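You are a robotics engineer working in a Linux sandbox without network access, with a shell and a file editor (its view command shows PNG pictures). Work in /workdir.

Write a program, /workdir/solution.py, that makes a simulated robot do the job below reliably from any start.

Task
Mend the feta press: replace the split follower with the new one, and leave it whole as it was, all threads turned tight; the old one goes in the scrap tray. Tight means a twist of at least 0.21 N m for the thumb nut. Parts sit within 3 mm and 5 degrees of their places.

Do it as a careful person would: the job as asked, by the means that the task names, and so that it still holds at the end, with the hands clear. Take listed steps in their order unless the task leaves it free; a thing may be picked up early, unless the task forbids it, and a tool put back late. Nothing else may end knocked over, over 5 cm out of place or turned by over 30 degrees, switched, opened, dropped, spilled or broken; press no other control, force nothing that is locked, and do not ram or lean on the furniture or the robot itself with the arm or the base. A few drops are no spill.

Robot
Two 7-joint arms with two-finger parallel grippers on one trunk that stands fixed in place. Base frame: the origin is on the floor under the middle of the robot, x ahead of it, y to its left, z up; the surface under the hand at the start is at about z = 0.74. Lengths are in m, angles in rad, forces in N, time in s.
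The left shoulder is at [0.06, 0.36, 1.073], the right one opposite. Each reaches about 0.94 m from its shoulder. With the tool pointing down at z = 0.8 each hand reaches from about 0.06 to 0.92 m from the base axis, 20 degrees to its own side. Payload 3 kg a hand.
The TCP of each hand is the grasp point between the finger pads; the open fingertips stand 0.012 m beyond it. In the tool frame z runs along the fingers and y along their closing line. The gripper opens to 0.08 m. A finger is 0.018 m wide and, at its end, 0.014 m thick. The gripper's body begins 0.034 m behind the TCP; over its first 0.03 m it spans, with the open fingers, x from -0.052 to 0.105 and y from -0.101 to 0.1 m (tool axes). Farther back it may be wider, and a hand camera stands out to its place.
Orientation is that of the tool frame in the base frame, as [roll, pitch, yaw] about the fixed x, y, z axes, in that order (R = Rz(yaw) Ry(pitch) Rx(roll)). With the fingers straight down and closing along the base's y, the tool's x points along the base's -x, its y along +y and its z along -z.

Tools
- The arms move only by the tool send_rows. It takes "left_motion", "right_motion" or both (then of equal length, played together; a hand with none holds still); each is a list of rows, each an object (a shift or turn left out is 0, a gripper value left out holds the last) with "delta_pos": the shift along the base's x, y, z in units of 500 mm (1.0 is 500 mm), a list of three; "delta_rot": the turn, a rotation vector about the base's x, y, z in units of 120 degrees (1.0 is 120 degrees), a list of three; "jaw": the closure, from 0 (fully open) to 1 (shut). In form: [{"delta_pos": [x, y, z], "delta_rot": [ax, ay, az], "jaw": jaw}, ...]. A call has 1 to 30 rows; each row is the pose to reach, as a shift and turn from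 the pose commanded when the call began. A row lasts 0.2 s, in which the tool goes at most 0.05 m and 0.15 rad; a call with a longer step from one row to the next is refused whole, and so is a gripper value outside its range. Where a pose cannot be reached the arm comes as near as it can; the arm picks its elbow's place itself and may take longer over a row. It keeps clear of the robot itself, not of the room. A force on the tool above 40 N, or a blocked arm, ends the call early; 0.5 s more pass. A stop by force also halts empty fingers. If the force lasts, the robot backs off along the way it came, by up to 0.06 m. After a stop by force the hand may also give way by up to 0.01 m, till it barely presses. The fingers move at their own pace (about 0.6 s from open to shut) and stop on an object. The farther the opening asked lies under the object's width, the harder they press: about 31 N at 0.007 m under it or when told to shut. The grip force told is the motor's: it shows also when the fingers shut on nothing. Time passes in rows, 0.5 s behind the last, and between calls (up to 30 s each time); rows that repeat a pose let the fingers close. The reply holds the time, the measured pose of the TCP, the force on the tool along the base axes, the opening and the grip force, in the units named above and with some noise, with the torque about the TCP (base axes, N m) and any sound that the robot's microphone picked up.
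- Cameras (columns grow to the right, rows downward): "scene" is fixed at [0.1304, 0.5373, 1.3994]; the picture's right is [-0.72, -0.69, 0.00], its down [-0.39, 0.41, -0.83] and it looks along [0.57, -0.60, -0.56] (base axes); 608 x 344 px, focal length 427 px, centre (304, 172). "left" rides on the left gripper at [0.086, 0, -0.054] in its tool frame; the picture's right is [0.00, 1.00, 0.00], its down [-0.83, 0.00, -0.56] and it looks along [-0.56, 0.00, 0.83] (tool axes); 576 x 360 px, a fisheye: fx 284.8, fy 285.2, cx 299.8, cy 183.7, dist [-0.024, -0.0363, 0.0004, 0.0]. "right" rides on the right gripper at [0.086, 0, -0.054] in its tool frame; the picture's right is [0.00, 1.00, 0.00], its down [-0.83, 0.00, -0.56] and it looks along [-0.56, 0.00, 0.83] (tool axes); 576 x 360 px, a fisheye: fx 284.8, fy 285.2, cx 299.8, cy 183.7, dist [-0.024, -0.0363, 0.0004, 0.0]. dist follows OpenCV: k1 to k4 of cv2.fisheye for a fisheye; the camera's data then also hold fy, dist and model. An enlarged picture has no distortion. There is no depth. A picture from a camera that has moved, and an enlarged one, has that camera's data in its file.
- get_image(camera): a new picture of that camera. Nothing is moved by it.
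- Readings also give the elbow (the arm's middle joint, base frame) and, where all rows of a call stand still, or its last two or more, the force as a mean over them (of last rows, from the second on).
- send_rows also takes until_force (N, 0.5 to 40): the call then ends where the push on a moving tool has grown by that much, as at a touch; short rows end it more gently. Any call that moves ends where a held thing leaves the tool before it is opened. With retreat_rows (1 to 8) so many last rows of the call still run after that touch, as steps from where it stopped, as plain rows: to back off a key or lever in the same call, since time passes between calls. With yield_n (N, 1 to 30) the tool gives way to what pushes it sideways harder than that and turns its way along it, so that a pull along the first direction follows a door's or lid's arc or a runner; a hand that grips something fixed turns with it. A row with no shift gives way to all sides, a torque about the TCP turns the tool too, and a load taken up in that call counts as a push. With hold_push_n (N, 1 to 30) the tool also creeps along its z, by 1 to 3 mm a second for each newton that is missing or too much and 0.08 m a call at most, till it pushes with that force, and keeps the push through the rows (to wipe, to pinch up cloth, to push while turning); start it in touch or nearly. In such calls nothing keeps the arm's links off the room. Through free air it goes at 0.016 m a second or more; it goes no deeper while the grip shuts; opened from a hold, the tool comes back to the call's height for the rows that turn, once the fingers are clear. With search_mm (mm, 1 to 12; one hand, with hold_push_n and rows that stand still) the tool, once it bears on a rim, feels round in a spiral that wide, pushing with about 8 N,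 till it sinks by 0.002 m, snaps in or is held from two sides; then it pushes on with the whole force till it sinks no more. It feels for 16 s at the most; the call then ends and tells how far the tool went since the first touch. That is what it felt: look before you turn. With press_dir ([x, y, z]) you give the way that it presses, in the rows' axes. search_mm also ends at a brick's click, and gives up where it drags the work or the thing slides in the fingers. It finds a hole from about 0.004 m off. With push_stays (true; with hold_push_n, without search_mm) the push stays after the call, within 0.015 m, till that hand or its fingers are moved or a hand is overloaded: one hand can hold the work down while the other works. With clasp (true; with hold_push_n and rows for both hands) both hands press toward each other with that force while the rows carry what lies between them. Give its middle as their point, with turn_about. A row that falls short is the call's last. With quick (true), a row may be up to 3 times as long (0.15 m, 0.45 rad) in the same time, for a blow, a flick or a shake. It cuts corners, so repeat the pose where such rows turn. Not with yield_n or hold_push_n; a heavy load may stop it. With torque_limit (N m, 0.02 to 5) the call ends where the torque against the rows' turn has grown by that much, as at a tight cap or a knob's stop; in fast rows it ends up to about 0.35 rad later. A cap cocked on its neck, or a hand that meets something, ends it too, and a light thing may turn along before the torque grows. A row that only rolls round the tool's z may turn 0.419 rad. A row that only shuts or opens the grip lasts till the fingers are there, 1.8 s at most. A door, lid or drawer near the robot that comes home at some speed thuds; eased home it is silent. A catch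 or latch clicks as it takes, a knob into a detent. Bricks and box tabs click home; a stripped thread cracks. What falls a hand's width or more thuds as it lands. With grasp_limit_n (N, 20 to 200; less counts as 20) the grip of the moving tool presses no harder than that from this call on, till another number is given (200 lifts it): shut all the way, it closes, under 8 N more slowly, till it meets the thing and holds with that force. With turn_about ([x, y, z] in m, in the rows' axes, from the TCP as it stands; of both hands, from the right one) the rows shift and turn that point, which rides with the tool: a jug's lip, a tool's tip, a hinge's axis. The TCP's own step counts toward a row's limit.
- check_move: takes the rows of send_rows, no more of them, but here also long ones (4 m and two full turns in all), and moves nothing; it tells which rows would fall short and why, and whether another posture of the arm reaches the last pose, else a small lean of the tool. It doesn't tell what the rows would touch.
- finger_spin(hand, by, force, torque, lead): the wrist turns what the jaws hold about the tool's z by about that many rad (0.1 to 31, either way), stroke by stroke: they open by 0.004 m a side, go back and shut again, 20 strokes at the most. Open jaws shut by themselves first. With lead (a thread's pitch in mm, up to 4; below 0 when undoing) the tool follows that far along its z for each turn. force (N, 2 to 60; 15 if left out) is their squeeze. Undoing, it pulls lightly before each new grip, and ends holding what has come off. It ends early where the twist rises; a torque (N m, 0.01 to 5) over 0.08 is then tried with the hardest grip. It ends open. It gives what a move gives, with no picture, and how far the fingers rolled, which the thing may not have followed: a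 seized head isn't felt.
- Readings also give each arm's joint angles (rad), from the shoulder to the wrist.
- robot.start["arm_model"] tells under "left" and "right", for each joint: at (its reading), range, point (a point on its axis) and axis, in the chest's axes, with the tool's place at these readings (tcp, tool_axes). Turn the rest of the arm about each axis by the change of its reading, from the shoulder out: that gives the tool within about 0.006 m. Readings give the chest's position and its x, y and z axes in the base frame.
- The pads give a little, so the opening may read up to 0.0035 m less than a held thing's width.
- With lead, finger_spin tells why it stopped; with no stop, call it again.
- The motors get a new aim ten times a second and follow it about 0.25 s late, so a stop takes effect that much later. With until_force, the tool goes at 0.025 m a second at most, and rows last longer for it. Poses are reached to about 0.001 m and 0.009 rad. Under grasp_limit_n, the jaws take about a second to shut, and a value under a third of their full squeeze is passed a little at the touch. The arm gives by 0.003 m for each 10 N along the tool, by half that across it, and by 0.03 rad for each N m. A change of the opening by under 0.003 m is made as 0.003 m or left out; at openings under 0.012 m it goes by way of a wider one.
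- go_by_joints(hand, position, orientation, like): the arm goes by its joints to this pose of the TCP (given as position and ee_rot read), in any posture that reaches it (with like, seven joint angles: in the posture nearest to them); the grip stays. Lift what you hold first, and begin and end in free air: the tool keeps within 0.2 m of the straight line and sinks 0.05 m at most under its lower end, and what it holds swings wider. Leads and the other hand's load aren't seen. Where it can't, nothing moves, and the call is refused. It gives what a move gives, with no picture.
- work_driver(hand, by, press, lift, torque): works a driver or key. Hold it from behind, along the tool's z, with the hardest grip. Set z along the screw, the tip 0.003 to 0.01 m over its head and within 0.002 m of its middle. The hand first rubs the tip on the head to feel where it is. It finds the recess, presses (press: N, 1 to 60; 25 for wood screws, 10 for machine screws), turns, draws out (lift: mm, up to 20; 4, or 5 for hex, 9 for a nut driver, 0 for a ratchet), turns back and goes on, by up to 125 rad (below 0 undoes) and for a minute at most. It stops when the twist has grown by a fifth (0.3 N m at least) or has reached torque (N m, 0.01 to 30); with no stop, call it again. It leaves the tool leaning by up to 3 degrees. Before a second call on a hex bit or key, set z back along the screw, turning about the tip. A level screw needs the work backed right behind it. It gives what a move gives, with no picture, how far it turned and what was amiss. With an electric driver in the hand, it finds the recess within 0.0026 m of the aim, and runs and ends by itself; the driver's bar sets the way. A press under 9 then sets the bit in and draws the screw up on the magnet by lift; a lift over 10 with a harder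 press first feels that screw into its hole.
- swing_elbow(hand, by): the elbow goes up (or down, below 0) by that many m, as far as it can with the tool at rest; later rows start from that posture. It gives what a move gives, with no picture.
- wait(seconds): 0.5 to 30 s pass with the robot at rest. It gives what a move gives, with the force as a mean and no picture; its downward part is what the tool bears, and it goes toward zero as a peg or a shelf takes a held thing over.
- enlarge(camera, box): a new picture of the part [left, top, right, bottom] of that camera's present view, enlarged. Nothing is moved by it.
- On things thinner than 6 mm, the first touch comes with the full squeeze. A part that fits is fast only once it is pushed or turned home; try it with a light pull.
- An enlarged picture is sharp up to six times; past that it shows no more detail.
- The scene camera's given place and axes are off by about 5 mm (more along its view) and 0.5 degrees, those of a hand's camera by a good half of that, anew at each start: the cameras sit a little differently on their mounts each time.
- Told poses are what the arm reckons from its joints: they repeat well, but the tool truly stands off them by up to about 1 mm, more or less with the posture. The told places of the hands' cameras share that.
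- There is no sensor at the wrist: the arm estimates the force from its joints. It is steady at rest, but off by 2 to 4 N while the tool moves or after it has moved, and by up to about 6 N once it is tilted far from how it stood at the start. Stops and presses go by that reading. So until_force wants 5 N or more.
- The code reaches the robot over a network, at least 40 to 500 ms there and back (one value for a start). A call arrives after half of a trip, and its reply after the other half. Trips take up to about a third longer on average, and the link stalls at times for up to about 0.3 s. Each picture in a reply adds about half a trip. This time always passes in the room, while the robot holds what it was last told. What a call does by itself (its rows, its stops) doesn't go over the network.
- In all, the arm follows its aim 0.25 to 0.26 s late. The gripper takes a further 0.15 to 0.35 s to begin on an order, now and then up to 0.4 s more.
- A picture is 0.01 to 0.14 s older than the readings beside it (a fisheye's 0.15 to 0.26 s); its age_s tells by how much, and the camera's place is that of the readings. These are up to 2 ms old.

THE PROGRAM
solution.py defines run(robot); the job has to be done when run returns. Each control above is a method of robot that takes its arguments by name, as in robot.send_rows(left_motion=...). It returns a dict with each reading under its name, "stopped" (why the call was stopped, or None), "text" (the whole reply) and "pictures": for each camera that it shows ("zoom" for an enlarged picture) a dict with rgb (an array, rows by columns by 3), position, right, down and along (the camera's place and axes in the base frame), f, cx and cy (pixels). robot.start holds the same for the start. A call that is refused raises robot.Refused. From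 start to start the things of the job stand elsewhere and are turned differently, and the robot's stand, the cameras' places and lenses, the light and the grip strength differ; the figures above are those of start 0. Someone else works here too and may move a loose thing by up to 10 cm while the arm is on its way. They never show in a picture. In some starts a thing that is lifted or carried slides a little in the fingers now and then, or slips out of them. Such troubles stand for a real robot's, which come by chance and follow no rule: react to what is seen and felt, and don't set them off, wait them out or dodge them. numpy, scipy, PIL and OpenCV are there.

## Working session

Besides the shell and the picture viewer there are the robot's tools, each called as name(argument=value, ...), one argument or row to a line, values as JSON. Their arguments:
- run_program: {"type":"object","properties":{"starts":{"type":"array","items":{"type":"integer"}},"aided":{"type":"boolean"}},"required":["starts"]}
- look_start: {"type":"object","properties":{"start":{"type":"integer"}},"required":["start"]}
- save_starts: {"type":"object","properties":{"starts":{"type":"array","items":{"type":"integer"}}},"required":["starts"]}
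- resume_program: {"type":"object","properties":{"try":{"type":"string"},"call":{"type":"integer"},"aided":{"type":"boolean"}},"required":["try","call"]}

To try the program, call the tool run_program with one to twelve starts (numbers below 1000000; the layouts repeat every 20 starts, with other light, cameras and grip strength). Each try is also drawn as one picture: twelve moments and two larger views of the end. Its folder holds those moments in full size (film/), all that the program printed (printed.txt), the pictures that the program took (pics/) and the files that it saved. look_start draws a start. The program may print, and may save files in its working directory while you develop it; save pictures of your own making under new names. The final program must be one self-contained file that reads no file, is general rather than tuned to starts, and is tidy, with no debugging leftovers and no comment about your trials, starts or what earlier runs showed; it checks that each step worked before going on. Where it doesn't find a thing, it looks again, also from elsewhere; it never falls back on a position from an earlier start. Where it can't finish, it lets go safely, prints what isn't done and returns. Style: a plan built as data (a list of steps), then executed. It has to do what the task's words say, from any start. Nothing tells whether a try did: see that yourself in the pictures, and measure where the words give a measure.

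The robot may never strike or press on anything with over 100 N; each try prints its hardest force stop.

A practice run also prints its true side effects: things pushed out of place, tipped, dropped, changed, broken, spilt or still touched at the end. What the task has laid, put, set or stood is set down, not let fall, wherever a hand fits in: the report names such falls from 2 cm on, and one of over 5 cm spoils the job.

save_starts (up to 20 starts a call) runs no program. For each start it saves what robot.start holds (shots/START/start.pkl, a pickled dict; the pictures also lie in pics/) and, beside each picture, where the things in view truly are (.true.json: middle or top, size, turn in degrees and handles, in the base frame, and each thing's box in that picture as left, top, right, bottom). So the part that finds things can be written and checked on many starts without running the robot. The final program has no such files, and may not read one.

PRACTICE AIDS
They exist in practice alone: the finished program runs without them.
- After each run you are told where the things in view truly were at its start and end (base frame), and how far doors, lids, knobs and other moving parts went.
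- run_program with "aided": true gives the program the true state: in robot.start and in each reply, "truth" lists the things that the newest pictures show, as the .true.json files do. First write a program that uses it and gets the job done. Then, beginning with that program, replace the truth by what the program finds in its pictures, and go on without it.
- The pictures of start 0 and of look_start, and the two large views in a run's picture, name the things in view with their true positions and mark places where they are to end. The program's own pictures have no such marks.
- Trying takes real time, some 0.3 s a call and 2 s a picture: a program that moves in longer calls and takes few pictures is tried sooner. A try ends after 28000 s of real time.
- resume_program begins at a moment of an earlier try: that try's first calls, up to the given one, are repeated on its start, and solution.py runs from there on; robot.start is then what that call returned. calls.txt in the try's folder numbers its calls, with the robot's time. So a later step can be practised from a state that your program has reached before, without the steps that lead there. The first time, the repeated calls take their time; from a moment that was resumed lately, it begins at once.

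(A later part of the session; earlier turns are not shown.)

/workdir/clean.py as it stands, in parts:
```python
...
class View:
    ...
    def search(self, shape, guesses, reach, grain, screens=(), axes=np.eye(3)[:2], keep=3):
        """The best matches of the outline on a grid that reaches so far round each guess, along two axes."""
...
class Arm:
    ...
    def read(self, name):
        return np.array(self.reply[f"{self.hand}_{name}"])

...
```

```bash
cd /workdir; ls runs/012_start8 | grep -v "jpg\|pkl"; cat runs/012_start8/printed.txt; tail -3 runs/012_start8/calls.txt | cut -c1-300; awk '/STEP tighten right/,0' runs/012_start19/log.txt | cut -c1-150 | head -120
```

```text
calls.txt
film
film.png
log.txt
pics
printed.txt
solution.py
wring 0.09
wring 0.12
wring 0.12
wring 0.05
wring 0.06
wring 0.30
wring 0.17
wring 0.23
wring 0.24
wring 0.32
The press has its new follower and is tight again; the split one is in the scrap tray.
666 1022.0 s send_rows
667 1023.1 s send_rows
668 1027.2 s send_rows
1235.2 STEP tighten right nut
1236.5   #728 r n2  [675.1, -7.1, 956.4] y-2.88 e [0.1, 0.1, 1.4] F [-1.9, -1.7, 1.3] Tz 0.15 w43.0 j7 -2.42 
1242.2   #729 r n22 o51 [658.0, -138.7, 956.6] y0.41 e [0.2, 0.4, 1.6] F [-0.1, -1.8, 1.0] Tz 0.23 w51.1 j7 0.29 
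1243.9   #730 r n4  [655.7, -156.7, 956.6] y0.00 e [0.2, 0.4, 1.6] F [1.0, -0.8, -0.3] Tz 0.23 w51.1 j7 0.63 
1245.1   #731 r n2  [655.7, -156.9, 952.9] y-0.00 e [0.2, 0.2, 1.5] F [0.8, -0.5, 0.8] Tz 0.23 w51.1 j7 0.63 
1245.1  GAUGE 158_r_right_nut OK 0.81 [656.9, -155.0, 895.5] d [1.3, 2.0, 0.1] yaw 11.6 tilt 0.5  TRUE d[-0.0, 1.0, 0.5] tilt 0
1248.7   #733 r n10  [657.1, -154.7, 911.4] y-0.00 e [0.1, 0.3, 1.9] F [0.4, -0.6, 0.9] Tz 0.19 w51.1 j7 0.68 
1248.7  GAUGE 159_r_right_nut OK 0.78 [656.9, -154.9, 895.1] d [-0.0, 0.1, -0.5] yaw 11.6 tilt 0.4  TRUE d[-0.1, 1.1, 0.1] tilt 0
1250.6   #735 r n2  [656.9, -155.0, 910.4] y-0.00 e [-0.1, -0.1, 1.3] F [0.7, -0.4, 1.1] Tz 0.13 w51.1 j7 0.68 
1253.8   #736 r n9 o43 [657.2, -155.3, 910.5] y-2.85 e [0.2, -0.4, 1.4] F [-0.2, -1.0, 1.7] Tz 0.21 w43.0 j7 -2.52 
1253.8  GAUGE 160_r_right_nut OK 0.76 [658.0, -154.7, 895.1] d [1.1, 0.2, 0.0] yaw 11.6 tilt 0.6  TRUE d[0.9, 1.3, 0.1] tilt 0
1256.2   #738 r n0 o0 [657.6, -156.4, 910.6] y-2.85 e [0.6, -1.5, 1.5] F [0.6, -4.2, 0.9] Tz 0.26 w30.4 j7 -2.51 
1257.3   #739 r n1  [657.9, -156.2, 910.6] y-2.93 e [0.9, -1.3, 1.5] F [2.4, -5.2, 1.3] Tz 0.63 w30.8 j7 -2.45 
1258.4   #740 r n1  [658.1, -156.2, 910.5] y-3.01 e [1.1, -1.3, 1.5] F [1.4, -6.4, 2.3] Tz 0.5 w31.1 j7 -2.37 
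1262.6    steady wrist_torque 0.26
1264.7   #744 r n0 o43 [657.9, -156.0, 910.5] y-3.01 e [0.9, -1.1, 1.5] F [0.3, -1.1, 2.2] Tz 0.15 w43.4 j7 -2.37 
1268.8    steady wrist_torque 0.14
1268.8  WRING 0.12 [([0.666, -0.082, 0.828], -97.0), ([0.675, -0.007, 0.903], 178.0), ([0.657, -0.156, 0.903], 136.0)]
1270.6   #749 r n1 o43 [657.4, -154.7, 910.2] y-2.93 e [0.4, 0.2, 1.2] F [0.0, -0.3, 1.4] Tz 0.21 w43.4 j7 -2.44 
1270.6  GAUGE 161_r_right_nut OK 0.77 [657.8, -155.1, 895.2] d [-0.2, -0.5, 0.1] yaw 11.6 tilt 0.5  TRUE d[0.7, 0.9, 0.2] tilt 0
1273.0   #751 r n0 o0 [657.9, -156.6, 910.1] y-2.93 e [0.9, -1.7, 1.1] F [1.4, -2.8, 1.0] Tz 0.36 w30.8 j7 -2.44 
1274.0   #752 r n1  [658.2, -156.5, 910.1] y-3.01 e [1.2, -1.6, 1.1] F [2.5, -5.5, 2.8] Tz 0.57 w31.1 j7 -2.38 
1275.0   #753 r n1  [658.3, -156.5, 910.0] y-3.09 e [1.3, -1.6, 1.0] F [2.0, -5.5, 1.2] Tz 0.47 w31.5 j7 -2.31 
1279.3    steady wrist_torque 0.29
1281.0   #757 r n0 o43 [657.5, -154.4, 911.0] y-3.09 e [0.5, 0.5, 2.0] F [0.2, 0.0, 1.6] Tz 0.25 w43.4 j7 -2.29 
1285.1    steady wrist_torque 0.25
1285.1  WRING 0.04 [([0.666, -0.082, 0.828], -97.0), ([0.675, -0.007, 0.903], 178.0), ([0.657, -0.156, 0.903], 136.0)]
1286.9   #762 r n1 o43 [657.7, -154.8, 910.9] y3.05 e [0.7, 0.1, 1.9] F [-0.2, -0.1, 2.9] Tz 0.17 w43.4 j7 -2.16 
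1286.9  GAUGE 162_r_right_nut OK 0.74 [657.6, -155.3, 894.9] d [-0.1, -0.2, -0.3] yaw 11.6 tilt 0.7  TRUE d[0.5, 0.7, -0.1] tilt 0
1289.3   #764 r n0 o0 [657.6, -156.6, 910.6] y3.05 e [0.6, -1.7, 1.6] F [1.2, -2.5, 3.4] Tz 0.25 w31.5 j7 -2.15 
1290.3   #765 r n1  [657.5, -156.6, 910.5] y2.97 e [0.5, -1.7, 1.5] F [-0.4, -2.9, 1.3] Tz 0.2 w31.1 j7 -2.09 
1291.4   #766 r n1  [657.3, -156.5, 910.5] y2.89 e [0.3, -1.6, 1.5] F [0.2, -3.8, 1.0] Tz 0.08 w30.4 j7 -2.00 
1292.5   #767 r n1  [657.3, -156.5, 910.5] y2.81 e [0.3, -1.6, 1.5] F [0.9, -4.4, 0.6] Tz 0.06 w29.7 j7 -1.93 
1293.6   #768 r n1  [657.2, -156.5, 910.4] y2.73 e [0.2, -1.6, 1.4] F [-0.6, -6.2, 1.4] Tz 0.55 w29.4 j7 -1.86 
1294.7   #769 r n1  [657.4, -156.5, 910.4] y2.65 e [0.4, -1.6, 1.5] F [0.9, -5.9, 1.2] Tz 0.56 w30.1 j7 -1.79 
1298.7    steady wrist_torque 0.32
1300.2   #773 r n0 o43 [657.1, -154.6, 910.6] y2.65 e [0.1, 0.3, 1.7] F [0.4, 0.0, 1.3] Tz 0.1 w43.0 j7 -1.77 
1304.3    steady wrist_torque 0.10
1304.3  WRING 0.22 [([0.666, -0.082, 0.828], -97.0), ([0.675, -0.007, 0.903], 178.0), ([0.657, -0.156, 0.903], 134.0)]
1306.4   #778 r n3 o43 [657.4, -154.8, 911.1] y-2.66 e [0.4, 0.1, 2.2] F [1.2, -2.2, 0.9] Tz 0.01 w43.0 j7 -2.71 
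1306.4  GAUGE 163_r_right_nut OK 0.74 [657.8, -154.8, 895.0] d [0.2, 0.5, 0.1] yaw 11.6 tilt 0.7  TRUE d[0.7, 1.2, -0.0] tilt 0
1308.8   #780 r n0 o0 [658.4, -156.0, 910.7] y-2.66 e [1.4, -1.1, 1.8] F [3.7, -3.9, 0.9] Tz -0.07 w30.4 j7 -2.70 
1309.8   #781 r n1  [658.4, -156.1, 910.7] y-2.74 e [1.4, -1.2, 1.8] F [2.4, -3.8, 1.1] Tz -0.04 w29.7 j7 -2.62 
1310.9   #782 r n1  [658.2, -156.2, 910.7] y-2.82 e [1.2, -1.3, 1.8] F [0.4, -7.0, 1.9] Tz 0.45 w29.4 j7 -2.56 
1312.0   #783 r n1  [658.6, -156.1, 910.7] y-2.90 e [1.6, -1.2, 1.8] F [1.4, -7.1, 2.2] Tz 0.54 w29.7 j7 -2.49 
1313.1   #784 r n1  [657.8, -156.1, 910.5] y-2.98 e [0.8, -1.2, 1.6] F [1.7, -6.2, 1.3] Tz 0.35 w30.1 j7 -2.41 
1317.2    steady wrist_torque 0.23
1318.9   #788 r n0 o43 [657.6, -156.0, 910.5] y-2.98 e [0.6, -1.1, 1.6] F [0.2, -1.5, 1.0] Tz -0.01 w43.0 j7 -2.41 
1323.0    steady wrist_torque -0.01
1323.0  WRING 0.23 [([0.665, -0.082, 0.828], -97.0), ([0.675, -0.008, 0.903], 177.0), ([0.656, -0.156, 0.903], 129.0)]
1324.8   #793 r n1 o43 [657.1, -155.1, 910.8] y-2.94 e [0.1, -0.2, 1.9] F [0.1, -2.0, 1.1] Tz -0.01 w43.0 j7 -2.43 
1324.8  GAUGE 164_r_right_nut OK 0.77 [656.0, -155.4, 894.8] d [-1.9, -0.5, -0.1] yaw 11.6 tilt 0.6  TRUE d[-0.1, 0.6, -0.2] tilt 0
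1327.2   #795 r n0 o0 [657.1, -156.2, 910.6] y-2.94 e [0.1, -1.3, 1.7] F [0.2, -6.2, 2.2] Tz 0.03 w29.7 j7 -2.44 
1328.3   #796 r n1  [657.3, -156.2, 910.6] y-3.02 e [0.3, -1.3, 1.7] F [1.7, -6.0, 2.2] Tz 0.51 w30.4 j7 -2.38 
1332.4    steady wrist_torque 0.24
1333.7   #800 r n0 o43 [656.9, -154.8, 910.5] y-3.02 e [-0.1, 0.1, 1.6] F [0.1, -0.6, 1.2] Tz 0.03 w43.0 j7 -2.36 
1337.8    steady wrist_torque 0.02
1337.8  WRING 0.22 [([0.665, -0.082, 0.828], -97.0), ([0.675, -0.008, 0.903], 177.0), ([0.655, -0.156, 0.903], 127.0)]
1339.5   #805 r n1 o43 [657.1, -155.0, 910.5] y3.06 e [0.1, -0.1, 1.6] F [-1.3, -1.3, 1.6] Tz 0.16 w43.0 j7 -2.17 
1339.5  GAUGE 165_r_right_nut OK 0.76 [655.9, -155.5, 894.9] d [-0.1, -0.2, 0.1] yaw 11.6 tilt 0.5  TRUE d[0.8, 0.5, -0.1] tilt 0
1342.0   #807 r n0 o0 [657.1, -156.7, 910.3] y3.06 e [0.1, -1.8, 1.4] F [-3.1, -5.7, 2.3] Tz 0.18 w31.5 j7 -2.17 
1343.0   #808 r n1  [658.1, -156.9, 910.2] y2.98 e [1.1, -2.0, 1.4] F [-0.5, -5.5, 1.8] Tz 0.44 w31.5 j7 -2.11 
1344.1   #809 r n1  [658.1, -157.1, 910.2] y2.90 e [1.1, -2.2, 1.4] F [0.3, -8.4, 1.1] Tz 0.32 w31.5 j7 -2.03 
1345.3   #810 r n1  [657.8, -157.2, 910.2] y2.82 e [0.8, -2.3, 1.4] F [0.7, -7.3, 1.5] Tz 0.25 w31.1 j7 -1.94 
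1346.4   #811 r n1  [657.3, -157.4, 910.0] y2.74 e [0.3, -2.5, 1.2] F [-3.0, -6.7, 2.5] Tz 0.2 w30.4 j7 -1.86 
1347.4   #812 r n1  [657.7, -157.8, 909.9] y2.66 e [0.7, -2.9, 1.1] F [0.5, -7.9, 1.1] Tz -0.03 w30.1 j7 -1.78 
1348.5   #813 r n1  [657.3, -157.7, 909.9] y2.58 e [0.3, -2.8, 1.1] F [-2.5, -6.6, 1.6] Tz 0.35 w29.4 j7 -1.72 
1349.6   #814 r n1  [655.9, -156.8, 910.1] y2.50 e [-1.1, -1.9, 1.4] F [-6.6, -7.6, 2.5] Tz 0.57 w29.7 j7 -1.66 
1350.7   #815 r n1  [655.6, -157.1, 910.0] y2.42 e [-1.4, -2.2, 1.3] F [-5.9, -7.9, -0.2] Tz 0.49 w30.4 j7 -1.58 
1354.8    steady wrist_torque 0.35
1356.7   #819 r n0 o43 [656.1, -157.3, 909.9] y2.42 e [-0.9, -2.4, 1.2] F [0.3, -1.6, -0.2] Tz 0.05 w43.4 j7 -1.57 
1360.8    steady wrist_torque 0.04
1360.8  WRING 0.31 [([0.664, -0.08, 0.828], -99.0), ([0.675, -0.006, 0.903], 176.0), ([0.653, -0.154, 0.903], 124.0)]
1362.4   #824 r n0 o43 [656.1, -157.3, 909.9] y2.42 e [-0.9, -2.4, 1.2] F [0.3, -1.7, -0.1] Tz 0.02 w43.4 j7 -1.57 
1363.9   #825 r n3  [657.4, -155.0, 950.9] y2.42 e [0.4, -0.1, 2.2] F [0.2, -0.4, 2.3] Tz 0.01 w43.4 j7 -1.59 
1363.9 STEP withdraw
1365.2   #826 r n2  [657.2, -154.9, 956.7] y2.42 e [0.2, -0.0, 1.7] F [0.9, -1.3, 0.6] Tz 0.06 w43.4 j7 -1.60 
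1369.9   #827 r n19  [420.4, -460.0, 1051.2] y-0.00 e [0.4, 0.0, 1.2] F [0.3, -1.8, 3.0] Tz 0.14 w43.4 j7 0.20 
```

```bash
cd /workdir; cat > t10.py <<'E'
import re,glob,numpy as np
for f in sorted(glob.glob('runs/012_start*/log.txt')):
    L=open(f).read().split('\n'); on=False; seq=[]; st=[]
    for l in L:
        if 'STEP tighten' in l: on=True; print(f[5:16],l.strip())
        elif 'STEP' in l: on=False
        if not on: continue
        m=re.search(r'#\d+ \w n(\d+) (o\d+)? .* Tz (\S+) w(\S+) j7',l)
        if m:
            if m[2]=='o0': seq=[(float(m[3]),float(m[4]))]; st=[]
            elif m[1]=='1' and not m[2]: seq.append((float(m[3]),float(m[4])))
        if 'steady' in l: st.append(float(l.split()[-1]))
        if 'WRING' in l:
            T=np.array([s[0] for s in seq]); W=np.array([s[1] for s in seq])
            if len(st)<2: print('   free mean %.2f sd %.2f first %.2f w %.1f..%.1f'%(T[3:].mean(),T[3:].std(),T[0],W.min(),W.max()))
            else:
                y=re.findall(r'\], (-?\d+)\.0\)',l)
                print('   n%2d'%len(T),'base %.2f'%st[1],'steady %.2f'%(st[0]-st[1]),'last',np.round(T[1:][-6:]-st[1],2).tolist(),W[-6:].tolist(),y)
E
python3 t10.py
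```

```text
012_start11 867.1 STEP tighten left nut
   free mean 0.02 sd 0.08 first -0.05 w 31.3..31.7
   free mean 0.03 sd 0.09 first -0.03 w 29.2..29.2
   free mean 0.06 sd 0.10 first 0.01 w 29.5..31.7
   n 6 base 0.00 steady 0.19 last [0.19, 0.35, 0.33, 0.35, 0.31] [30.2, 30.2, 30.2, 30.2, 30.6, 31.0] ['-103', '-18', '10']
   n 5 base -0.09 steady 0.30 last [0.65, 0.36, 0.24, 0.48] [29.5, 29.5, 29.5, 29.9, 30.6] ['-103', '-25', '10']
012_start11 1039.6 STEP tighten right nut
   n 3 base -0.25 steady 0.23 last [0.34, 0.37] [30.6, 31.0, 31.3] ['-103', '-25', '10']
   n12 base -0.34 steady 0.30 last [0.03, 0.66, 0.38, 0.58, 0.68, 0.58] [29.5, 29.2, 29.2, 29.2, 29.2, 30.2] ['-103', '-26', '-5']
012_start13 824.2 STEP tighten left nut
   free mean 0.06 sd 0.13 first 0.06 w 30.7..31.4
   n14 base 0.04 steady 0.38 last [0.23, 0.34, 0.51, 0.45, 0.66, 0.58] [29.4, 29.4, 29.4, 29.4, 29.4, 30.0] ['-89', '59', '112']
012_start13 898.4 STEP tighten right nut
   n 7 base -0.11 steady 0.41 last [0.0, 0.01, -0.03, 0.29, 0.55, 0.45] [31.4, 30.7, 30.0, 29.4, 29.7, 30.4] ['-89', '59', '112']
012_start14 873.4 STEP tighten left nut
   free mean 0.09 sd 0.18 first -0.06 w 29.2..29.2
   n 8 base -0.21 steady 0.37 last [0.14, 0.01, 0.47, 0.54, 0.56, 0.58] [30.4, 29.2, 29.2, 29.2, 29.2, 30.0] ['-98', '35', '-45']
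012_start14 952.9 STEP tighten right nut
   n 3 base 0.05 steady 0.21 last [0.41, 0.43] [29.6, 29.6, 30.4] ['-98', '35', '-46']
   n 3 base 0.04 steady 0.19 last [0.57, 0.36] [29.2, 29.6, 30.4] ['-98', '35', '-46']
   n 9 base -0.08 steady 0.28 last [0.16, 0.09, 0.18, -0.24, 0.74, 0.43] [31.2, 30.8, 30.4, 29.2, 29.6, 30.4] ['-98', '35', '-47']
012_start16 803.9 STEP tighten left nut
   free mean 0.23 sd 0.11 first 0.34 w 29.4..30.6
   n18 base 0.20 steady 0.24 last [0.31, 0.39, 0.36, 0.5, 0.6, 0.47] [29.4, 29.4, 29.4, 29.4, 29.4, 30.0] ['-106', '-144', '146']
   n 8 base 0.32 steady 0.22 last [-0.23, -0.35, 0.3, 0.49, 0.45, 0.34] [30.6, 29.7, 29.4, 29.4, 29.7, 30.3] ['-106', '-153', '146']
   n 6 base 0.26 steady 0.28 last [-0.04, -0.03, -0.14, 0.34, 0.51] [31.5, 31.2, 30.6, 30.0, 29.4, 30.0] ['-106', '-154', '146']
012_start16 910.1 STEP tighten right nut
   n 7 base 0.01 steady 0.31 last [0.17, 0.02, 0.01, -0.31, 0.63, 0.53] [31.5, 30.9, 30.3, 29.4, 29.4, 30.3] ['-106', '-154', '145']
012_start19 955.9 STEP tighten left nut
   free mean 0.05 sd 0.06 first 0.03 w 29.4..29.4
   free mean 0.06 sd 0.06 first 0.16 w 31.1..31.1
   n14 base 0.24 steady 0.21 last [0.04, 0.15, 0.27, 0.35, 0.37, 0.48] [29.4, 29.4, 29.4, 29.4, 29.7, 30.4] ['-97', '-174', '137']
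   n 4 base 0.23 steady 0.21 last [0.32, 0.49, 0.5] [29.7, 29.4, 29.7, 30.4] ['-97', '-176', '137']
   n 2 base 0.22 steady 0.16 last [0.46] [30.4, 31.1] ['-97', '-177', '137']
   n 7 base 0.18 steady 0.22 last [-0.04, -0.18, -0.21, -0.16, 0.39, 0.41] [31.5, 31.1, 30.4, 29.7, 29.4, 30.1] ['-97', '-178', '137']
   n 5 base 0.06 steady 0.23 last [-0.14, 0.34, 0.43, 0.45] [30.4, 30.1, 29.4, 29.7, 30.4] ['-97', '-180', '137']
   n 3 base 0.02 steady 0.20 last [0.47, 0.43] [30.1, 30.4, 31.1] ['-97', '180', '137']
   n 8 base 0.24 steady 0.21 last [-0.02, -0.22, -0.23, -0.13, 0.45, 0.47] [31.1, 30.8, 30.1, 29.4, 29.7, 30.4] ['-97', '179', '137']
   n 5 base 0.09 steady 0.28 last [-0.13, -0.11, 0.44, 0.41] [31.1, 30.4, 29.7, 29.4, 30.1] ['-97', '178', '137']
012_start19 1235.2 STEP tighten right nut
   n 3 base 0.14 steady 0.12 last [0.49, 0.36] [30.4, 30.8, 31.1] ['-97', '178', '136']
   n 3 base 0.25 steady 0.04 last [0.32, 0.22] [30.8, 31.1, 31.5] ['-97', '178', '136']
   n 6 base 0.10 steady 0.22 last [0.1, -0.02, -0.04, 0.45, 0.46] [31.5, 31.1, 30.4, 29.7, 29.4, 30.1] ['-97', '178', '134']
   n 5 base -0.01 steady 0.24 last [-0.03, 0.46, 0.55, 0.36] [30.4, 29.7, 29.4, 29.7, 30.1] ['-97', '177', '129']
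   n 2 base 0.02 steady 0.22 last [0.49] [29.7, 30.4] ['-97', '177', '127']
   n 9 base 0.04 steady 0.31 last [0.21, 0.16, -0.07, 0.31, 0.53, 0.45] [31.1, 30.4, 30.1, 29.4, 29.7, 30.4] ['-99', '176', '124']
012_start8/ 827.4 STEP tighten left nut
   n 6 base -0.12 steady 0.09 last [-0.01, 0.18, 0.26, 0.32, 0.14] [30.2, 29.5, 29.5, 29.5, 29.9, 30.2] ['-86', '117', '-53']
   n 5 base -0.14 steady 0.12 last [0.37, 0.42, 0.39, 0.14] [29.5, 29.5, 29.2, 29.2, 29.9] ['-86', '102', '-53']
   n 3 base 0.03 steady 0.13 last [-0.02, 0.23] [29.5, 29.9, 30.2] ['-86', '96', '-53']
   n 3 base -0.13 steady 0.05 last [0.17, 0.2] [30.2, 30.6, 31.0] ['-86', '93', '-53']
   n 9 base -0.08 steady 0.06 last [0.06, 0.05, -0.13, 0.21, 0.15, 0.28] [31.3, 30.6, 29.9, 29.2, 29.5, 30.2] ['-86', '88', '-53']
   n 6 base -0.16 steady 0.30 last [-0.12, 0.01, 0.33, 0.42, 0.49] [31.0, 30.6, 29.5, 29.5, 29.9, 30.2] ['-86', '84', '-53']
012_start8/ 937.5 STEP tighten right nut
   n 5 base -0.04 steady 0.16 last [0.54, 0.51, 0.42, 0.28] [29.2, 29.5, 29.5, 29.5, 30.2] ['-87', '84', '-64']
   n 5 base -0.10 steady 0.23 last [-0.03, 0.36, 0.46, 0.44] [30.2, 29.5, 29.5, 29.9, 30.2] ['-87', '83', '-68']
   n 3 base 0.02 steady 0.24 last [0.3, 0.35] [30.2, 30.6, 31.0] ['-87', '83', '-71']
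   n10 base -0.05 steady 0.31 last [-0.04, 0.05, -0.12, 0.24, 0.42, 0.4] [31.0, 30.6, 29.5, 29.2, 29.5, 30.2] ['-87', '83', '-74']
012_start9/ 951.3 STEP tighten left nut
   free mean 0.06 sd 0.07 first 0.02 w 29.4..30.2
   free mean 0.06 sd 0.06 first 0.03 w 31.5..31.5
   n22 base -0.01 steady 0.35 last [0.32, 0.39, 0.44, 0.23, 0.35, 0.36] [29.4, 29.4, 29.4, 29.4, 29.4, 29.9] ['-85', '75', '-30']
012_start9/ 1084.2 STEP tighten right nut
   n13 base 0.07 steady 0.22 last [0.4, 0.22, 0.24, 0.32, 0.29, 0.48] [29.4, 29.4, 29.4, 29.4, 29.6, 29.9] ['-86', '74', '-61']
   n 2 base 0.06 steady 0.29 last [0.53] [29.6, 30.2] ['-85', '74', '-62']
```

```bash
cd /workdir; for s in 0 1; do echo "=== $s"; awk '/DROP/{c++} c>='$((s+1))'' runs/012_start$s/log.txt | cut -c1-200 | head -48; done
```

```text
=== 0
 207.7 DROP left nut (-0.2, 0.1, 0.86, 0, 1.9)
 209.2   #113 l n2  [650.0, 34.0, 957.2] y3.04 e [0.7, -0.2, 0.2] F [1.3, -2.3, -2.5] Tz -0.16 w31.2 j7 -2.49 
 211.3   #114 l n7  [457.1, 92.7, 999.9] y-2.60 e [0.3, 0.3, -0.1] F [1.6, 0.7, -0.7] Tz 0.08 w31.2 j7 -2.12 
 215.8   #115 l n15  [456.9, 91.8, 1000.5] y0.54 e [0.1, -0.6, 0.5] F [3.1, 0.9, -3.1] Tz 0.03 w31.2 j7 -0.41 
 217.3   #116 l n4  [456.8, 92.2, 900.1] y0.54 e [0.0, -0.2, 0.1] F [3.4, 0.2, -4.2] Tz -0.09 w31.2 j7 -0.25 
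 217.3    HEARD ['heard: thud']
 218.6   #117 l n0 o60 [456.8, 92.3, 900.1] y0.54 e [0.0, -0.1, 0.1] F [3.5, 0.2, -3.5] Tz -0.09 w60.3 j7 -0.25 
 220.1   #118 l n4  [456.9, 92.5, 1000.8] y0.54 e [0.1, 0.1, 0.8] F [4.8, 0.8, -2.1] Tz -0.02 w60.3 j7 -0.41 
 223.9   #119 l n15  [456.9, 92.0, 1000.1] y-2.60 e [0.1, -0.4, 0.1] F [-0.3, -0.5, -0.4] Tz -0.13 w60.3 j7 -2.04 
 228.6   #120 l n20  [456.9, 92.3, 1000.5] y0.00 e [0.1, -0.1, 0.5] F [0.1, 1.2, -1.8] Tz -0.1 w60.3 j7 0.54 
 230.3 TROUBLE Trouble('the left nut has slipped from the left hand') 
 230.3 STEP recover
 233.2   #123 l n2 o43 [456.9, 92.3, 1000.4] y0.00 e [0.1, -0.1, 0.4] F [-0.8, -0.6, -1.7] Tz 0.01 w42.6 j7 0.55 
 235.3   #124 l n3 o80 [396.4, 92.7, 1014.8] y0.00 e [0.0, -0.1, -0.2] F [0.4, -1.4, -0.1] Tz 0.06 w79.5 j7 0.54 
 235.3  GAUGE 043_l_left_nut OK 0.61 [499.7, 66.0, 755.9] d [1.6, 8.7, 15.9] yaw -100.4 tilt 89.7  TRUE d[0.8, 0.0, 1.0] tilt 90
 235.3  SEEK 042_l_seek_left_nut True [499.7, 66.0, 755.9] cpu 7.8
 245.1   #127 l n4  [469.0, 58.4, 962.5] y0.00 e [0.2, 0.4, -0.5] F [1.0, 1.1, -1.3] Tz -0.06 w79.5 j7 0.66 
 245.1  GAUGE 044_l_left_nut OK 0.58 [499.0, 66.4, 755.8] d [0.2, 8.4, 15.8] yaw 81.7 tilt 91.4  TRUE d[0.2, 0.4, 0.6] tilt 90
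 251.6   #129 l n19 o51 [497.9, 52.6, 955.5] y-1.67 e [0.3, 0.2, 0.5] F [1.0, 0.1, -2.5] Tz 0.13 w50.7 j7 -0.50 
 253.3   #130 l n5  [497.7, 52.6, 798.2] y-1.67 e [0.1, 0.2, -0.1] F [2.2, -0.4, -2.0] Tz 0.11 w50.7 j7 -0.34 
 253.3  GAUGE 045_l_left_nut OK 0.57 [500.8, 65.8, 755.0] d [1.8, -0.6, -0.8] yaw -81.3 tilt 89.8  TRUE d[1.9, -0.2, 0.1] tilt 90
 256.3   #132 l n10  [499.1, 52.2, 764.1] y-1.67 e [0.0, 0.0, 0.0] F [3.8, 1.2, -0.6] Tz 0.33 w50.7 j7 -0.30 STOP stopped in row 9 (left hand): the force on the tool changed by as much as was asked; t
 257.4   #133 l n2  [499.4, 51.7, 794.0] y-1.67 e [0.3, -0.5, -0.1] F [3.3, -1.6, -1.0] Tz 0.37 w50.7 j7 -0.33 
 259.1   #134 l n2 o51 [499.5, 51.9, 798.2] y-1.68 e [0.2, 0.0, -0.1] F [2.9, 0.8, -1.8] Tz 0.22 w50.7 j7 -0.34 
 259.1  GAUGE 046_l_left_nut OK 0.59 [500.7, 65.7, 755.2] d [-0.1, -0.1, 0.1] yaw -87.2 tilt 89.7  TRUE d[1.8, -0.3, 0.2] tilt 90
 262.2   #136 l n10  [500.7, 50.8, 763.9] y-1.67 e [0.0, 0.0, 0.0] F [4.0, -0.5, -2.4] Tz 0.16 w50.7 j7 -0.30 STOP stopped in row 10 (left hand): the force on the tool changed by as much as was asked;
 263.3   #137 l n2  [500.9, 51.5, 793.8] y-1.67 e [0.2, 0.7, -0.1] F [3.0, -0.9, -3.1] Tz 0.17 w50.7 j7 -0.33 
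 264.9   #138 l n2 o51 [498.9, 52.1, 798.2] y-1.68 e [-0.3, 0.3, -0.1] F [1.5, 0.9, -4.2] Tz 0.15 w50.7 j7 -0.34 
 264.9  GAUGE 047_l_left_nut OK 0.60 [500.7, 66.0, 755.0] d [0.0, 0.3, -0.1] yaw -90.9 tilt 89.6  TRUE d[1.8, 0.1, 0.1] tilt 90
 268.2   #140 l n10  [500.0, 51.4, 764.2] y-1.68 e [0.0, 0.0, 0.0] F [3.0, -0.7, -3.4] Tz -0.04 w50.7 j7 -0.31 STOP stopped in row 10 (left hand): the force on the tool changed by as much as was asked
 269.3   #141 l n2  [500.2, 52.3, 794.1] y-1.68 e [0.2, 0.9, -0.1] F [2.8, 1.4, -2.0] Tz 0.05 w50.7 j7 -0.34 
 270.9   #142 l n2 o51 [499.0, 52.3, 798.5] y-1.68 e [-0.1, 0.2, 0.2] F [2.1, 1.8, -2.1] Tz -0.11 w50.7 j7 -0.34 
 270.9  GAUGE 048_l_left_nut OK 0.64 [500.9, 66.0, 755.8] d [0.2, -0.0, 0.7] yaw -92.3 tilt 89.4  TRUE d[2.0, 0.0, 0.9] tilt 90
 274.0   #144 l n10  [500.5, 51.5, 763.9] y-1.67 e [0.0, 0.0, 0.0] F [2.6, 0.8, -3.0] Tz 0.23 w50.7 j7 -0.31 STOP stopped in row 10 (left hand): the force on the tool changed by as much as was asked; 
 275.1   #145 l n2  [500.5, 51.3, 793.8] y-1.67 e [0.0, -0.2, -0.1] F [1.9, -0.2, -4.0] Tz 0.13 w50.7 j7 -0.34 
 276.6   #146 l n2 o51 [499.4, 52.8, 798.7] y-1.68 e [-0.0, 0.7, 0.4] F [4.3, -0.7, -3.9] Tz 0.09 w50.7 j7 -0.35 
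 276.6  GAUGE 049_l_left_nut OK 0.62 [500.8, 65.9, 755.6] d [-0.1, -0.1, -0.2] yaw -92.5 tilt 89.4  TRUE d[1.9, -0.1, 0.7] tilt 90
 279.6   #148 l n10  [499.8, 52.5, 764.3] y-1.68 e [0.0, 0.0, 0.0] F [2.3, -0.8, -2.5] Tz 0.13 w50.7 j7 -0.32 STOP stopped in row 10 (left hand): the force on the tool changed by as much as was asked;
 280.8   #149 l n2  [500.4, 52.2, 793.9] y-1.68 e [0.6, -0.3, -0.4] F [3.2, 0.2, -4.0] Tz 0.08 w50.7 j7 -0.34 
 282.4   #150 l n2 o51 [499.4, 51.6, 797.7] y-1.68 e [0.1, -0.4, -0.6] F [3.5, 0.0, -5.3] Tz 0.16 w50.7 j7 -0.35 
 282.4  GAUGE 050_l_left_nut OK 0.59 [500.9, 65.7, 755.0] d [0.1, -0.2, -0.6] yaw -89.9 tilt 89.6  TRUE d[2.1, -0.2, 0.0] tilt 90
 285.4   #152 l n10  [500.4, 51.2, 763.9] y-1.67 e [0.0, 0.0, 0.0] F [2.4, 0.9, -1.9] Tz 0.05 w50.7 j7 -0.32 STOP stopped in row 9 (left hand): the force on the tool changed by as much as was asked; t
 286.5   #153 l n2  [499.8, 51.4, 794.0] y-1.67 e [-0.6, 0.2, 0.1] F [3.7, -0.2, -2.3] Tz 0.31 w50.7 j7 -0.35 
 286.5 TROUBLE Trouble('the fingers did not get round the left nut') 
 286.5 STEP recover
 289.8   #155 l n6 o51 [500.0, 51.7, 954.8] y-1.67 e [-0.4, 0.5, -0.2] F [2.8, -1.6, -3.8] Tz 0.17 w50.7 j7 -0.52 
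 294.9   #156 l n19 o80 [440.2, 66.1, 1015.7] y0.00 e [-0.7, 0.4, 0.7] F [0.3, -1.8, -1.5] Tz -0.11 w79.5 j7 0.60 
 294.9  GAUGE 052_l_left_nut OK 0.52 [499.7, 65.8, 755.9] d [1.6, 8.5, 15.9] yaw 63.4 tilt 90.3  TRUE d[0.8, -0.1, 0.9] tilt 90
=== 1
 394.4 DROP right nut (-0.22, -0.1, 0.87, 0, 2.2)
 396.2   #207 l n2  [551.7, 62.6, 956.6] y2.88 e [-0.7, 0.2, -0.4] F [1.8, 0.2, -2.4] Tz -0.17 w29.3 j7 -2.52 
 398.6   #208 l n7  [332.0, 30.8, 1000.3] y-2.60 e [-0.3, -0.5, 0.3] F [1.2, -0.9, -2.2] Tz 0.06 w29.3 j7 -2.20 
 402.8   #209 l n17  [331.8, 30.3, 999.6] y0.54 e [-0.5, -1.0, -0.4] F [-0.5, 1.6, -5.7] Tz 0.02 w29.3 j7 -1.00 
 404.0   #210 l n4  [331.9, 31.2, 954.8] y0.55 e [0.0, 0.0, 0.0] F [-0.6, 3.8, -6.7] Tz -0.05 w29.3 j7 -0.96 STOP the hand fell short of its aim
 405.4   #211 l n0 o60 [331.9, 31.1, 955.0] y0.55 e [0.0, -0.1, 0.2] F [-0.8, 4.0, -5.6] Tz -0.1 w60.2 j7 -0.96 
 406.9   #212 l n4  [331.6, 31.9, 1055.5] y0.55 e [-0.3, 0.7, 0.7] F [-0.6, 1.6, -6.1] Tz -0.1 w60.2 j7 -1.04 
 411.1   #213 l n17  [332.2, 31.1, 1055.2] y-2.60 e [0.3, -0.1, 0.4] F [1.0, 1.0, -0.1] Tz -0.05 w60.2 j7 -2.02 
 416.0   #214 l n20  [331.9, 31.6, 1055.1] y0.00 e [0.0, 0.4, 0.3] F [0.6, -0.5, -0.4] Tz 0.1 w60.2 j7 0.27 
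 417.8 TROUBLE Trouble('the right nut has slipped from the left hand') 
 417.8 STEP recover
 421.1   #217 l n2 o43 [331.9, 31.6, 1055.1] y0.00 e [0.0, 0.4, 0.3] F [0.7, -0.5, -0.4] Tz 0.09 w43.0 j7 0.27 
 423.2   #218 l n3 o80 [271.3, 33.0, 1015.3] y0.00 e [0.3, 0.9, 0.3] F [1.7, -0.7, -1.1] Tz 0.02 w79.9 j7 0.31 
 423.2  GAUGE 066_l_right_nut FAIL 0.49 [432.9, 93.0, 755.9] d [0.9, -10.4, 15.9] yaw -67.6 tilt 93.9  TRUE d[-6.2, -5.6, 0.4] tilt 90
 423.2  SEEK 065_l_seek_right_nut False  cpu 7.1
 434.9   #221 l n13 o80 [333.0, 92.1, 1015.9] y-1.60 e [0.3, 0.1, 0.9] F [2.0, -1.2, -1.5] Tz 0.01 w79.9 j7 -1.25 
 434.9  GAUGE 068_l_right_nut OK 0.76 [438.9, 98.9, 756.1] d [4.8, -7.7, 16.1] yaw 133.7 tilt 89.8  TRUE d[-1.2, -0.2, 1.1] tilt 90
 434.9  SEEK 067_l_seek_right_nut True [438.9, 98.9, 756.1] cpu 7.1
 446.3   #224 l n13  [405.2, 106.3, 963.5] y0.00 e [0.4, 0.5, 0.5] F [0.3, 0.7, -2.1] Tz 0.13 w79.9 j7 0.09 
 446.3  GAUGE 069_l_right_nut OK 0.75 [439.2, 98.2, 756.1] d [4.4, -7.7, 16.1] yaw -84.5 tilt 90.0  TRUE d[-0.8, -0.9, 1.1] tilt 90
 451.6   #226 l n12 o51 [432.0, 111.0, 955.4] y-1.04 e [-0.2, 0.7, 0.4] F [-0.5, -2.7, -1.6] Tz 0.11 w50.9 j7 -1.37 
 453.7   #227 l n5  [432.1, 110.7, 798.5] y-1.04 e [-0.1, 0.4, 0.3] F [-0.4, -1.3, -1.8] Tz 0.18 w50.9 j7 -2.64 
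 453.7  GAUGE 070_l_right_nut OK 0.71 [439.8, 98.5, 755.1] d [0.6, 0.3, -0.9] yaw -61.8 tilt 90.6  TRUE d[-0.2, -0.6, 0.0] tilt 90
 455.8   #229 l n10  [432.3, 111.3, 791.2] y-1.04 e [0.0, 0.0, 0.0] F [-1.2, -1.4, -1.6] Tz 0.24 w50.9 j7 -2.68 STOP stopped in row 3 (left hand): the force on the tool changed by as much as was asked
 457.0   #230 l n2  [432.1, 110.2, 821.7] y-1.04 e [-0.2, -1.1, 0.5] F [-1.0, -1.5, -2.5] Tz 0.06 w50.9 j7 -2.46 
 458.7   #231 l n2 o51 [432.8, 110.2, 798.7] y-1.04 e [0.0, -0.4, 0.5] F [-0.8, -2.1, -1.5] Tz 0.11 w50.9 j7 -2.61 
 458.7  GAUGE 071_l_right_nut OK 0.72 [439.9, 98.7, 755.3] d [0.1, 0.2, 0.1] yaw -61.0 tilt 90.8  TRUE d[-0.2, -0.4, 0.1] tilt 90
 460.7   #233 l n10  [432.8, 109.7, 792.8] y-1.04 e [0.0, 0.0, 0.0] F [-0.9, -1.9, -2.0] Tz 0.18 w50.9 j7 -2.64 STOP stopped in row 3 (left hand): the force on the tool changed by as much as was asked
 461.9   #234 l n2  [432.8, 109.8, 823.2] y-1.04 e [0.0, 0.1, 0.4] F [-1.3, -1.8, -2.0] Tz 0.03 w50.9 j7 -2.46 
 463.5   #235 l n2 o51 [432.9, 111.1, 797.9] y-1.04 e [0.1, 0.3, -0.3] F [-1.7, -2.3, -1.3] Tz 0.2 w50.9 j7 -2.62 
 463.5  GAUGE 072_l_right_nut OK 0.71 [439.9, 98.8, 755.5] d [0.0, 0.1, 0.2] yaw -60.6 tilt 91.1  TRUE d[-0.2, -0.3, 0.3] tilt 90
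 465.6   #237 l n10  [432.8, 111.5, 790.0] y-1.04 e [0.0, 0.0, 0.0] F [-1.7, -3.0, -1.2] Tz 0.35 w50.9 j7 -2.66 STOP stopped in row 4 (left hand): the force on the tool changed by as much as was asked
 466.8   #238 l n2  [432.7, 111.0, 820.1] y-1.04 e [-0.1, -0.5, 0.1] F [-1.8, -2.4, -1.8] Tz 0.15 w50.9 j7 -2.44 
 468.5   #239 l n2 o51 [432.7, 110.2, 798.3] y-1.04 e [-0.1, -0.6, 0.1] F [-1.6, -2.0, -1.6] Tz 0.29 w50.9 j7 -2.57 
 468.5  GAUGE 073_l_right_nut OK 0.71 [440.1, 99.0, 755.5] d [0.2, 0.2, 0.0] yaw -60.7 tilt 90.9  TRUE d[0.0, -0.1, 0.4] tilt 90
 470.8   #241 l n10  [432.7, 111.0, 789.5] y-1.04 e [0.0, 0.0, 0.0] F [-2.1, -0.1, 1.5] Tz 0.23 w50.9 j7 -2.65 STOP stopped in row 5 (left hand): the force on the tool changed by as much as was asked;
 472.0   #242 l n2  [432.7, 110.2, 818.3] y-1.04 e [0.0, -0.8, -1.2] F [-0.3, -1.6, -1.8] Tz 0.13 w50.9 j7 -2.43 
 473.7   #243 l n2 o51 [432.8, 110.2, 797.1] y-1.04 e [-0.2, -0.9, -1.1] F [-0.4, -2.3, -0.7] Tz 0.28 w50.9 j7 -2.54 
 473.7  GAUGE 074_l_right_nut OK 0.71 [439.8, 99.1, 755.4] d [-0.3, 0.1, -0.1] yaw -60.8 tilt 90.9  TRUE d[-0.3, -0.0, 0.3] tilt 90
 475.6   #245 l n10  [433.3, 110.6, 793.2] y-1.04 e [0.0, 0.0, 0.0] F [-0.6, -2.2, 0.0] Tz 0.16 w50.9 j7 -2.56 STOP stopped in row 3 (left hand): the force on the tool changed by as much as was asked;
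 476.9   #246 l n2  [433.7, 109.9, 823.0] y-1.04 e [0.4, -0.7, -0.2] F [0.1, -1.3, -1.2] Tz 0.08 w50.9 j7 -2.31 
 478.6   #247 l n2 o51 [432.5, 110.9, 798.5] y-1.04 e [-0.2, -0.2, 0.3] F [-1.5, -1.5, -0.3] Tz 0.31 w50.9 j7 -2.57 
 478.6  GAUGE 075_l_right_nut OK 0.70 [439.6, 99.0, 755.5] d [-0.1, -0.1, 0.1] yaw -61.1 tilt 90.8  TRUE d[-0.4, -0.1, 0.3] tilt 90
 480.9   #249 l n10  [432.5, 110.9, 789.1] y-1.05 e [0.0, 0.0, 0.0] F [-2.7, -2.2, 1.9] Tz 0.42 w50.9 j7 -2.65 STOP stopped in row 5 (left hand): the force on the tool changed by as much as was asked;
 482.1   #250 l n2  [432.3, 110.9, 817.3] y-1.05 e [-0.2, 0.0, -1.8] F [-0.9, -2.6, -1.4] Tz 0.12 w50.9 j7 -2.42 
 482.1 TROUBLE Trouble('the fingers did not get round the right nut') 
 482.1 STEP recover
 485.4   #252 l n5 o51 [432.0, 110.8, 953.6] y-1.05 e [-0.5, -0.1, -1.4] F [-0.9, -1.6, -2.1] Tz 0.24 w50.9 j7 -1.30 
```

```bash
cd /workdir; grep -l "slip\|HEARD" runs/*/log.txt runs/*/printed.txt; grep -h "HEARD" runs/0[01][0-9]_*/log.txt | sort | uniq -c | sort -rn | head -20
```

```text
runs/010_start12/log.txt
runs/012_start0/log.txt
runs/012_start1/log.txt
runs/012_start17/log.txt
runs/012_start3/log.txt
runs/008_start18/printed.txt
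runs/012_start0/printed.txt
runs/012_start1/printed.txt
runs/012_start17/printed.txt
runs/012_start3/printed.txt
      1  707.1    HEARD ['heard: thud']
      1  224.4    HEARD ['heard: thud']
      1  217.3    HEARD ['heard: thud']
      1  212.0    HEARD ['heard: thud']
      1  209.1    HEARD ['heard: thud']
```

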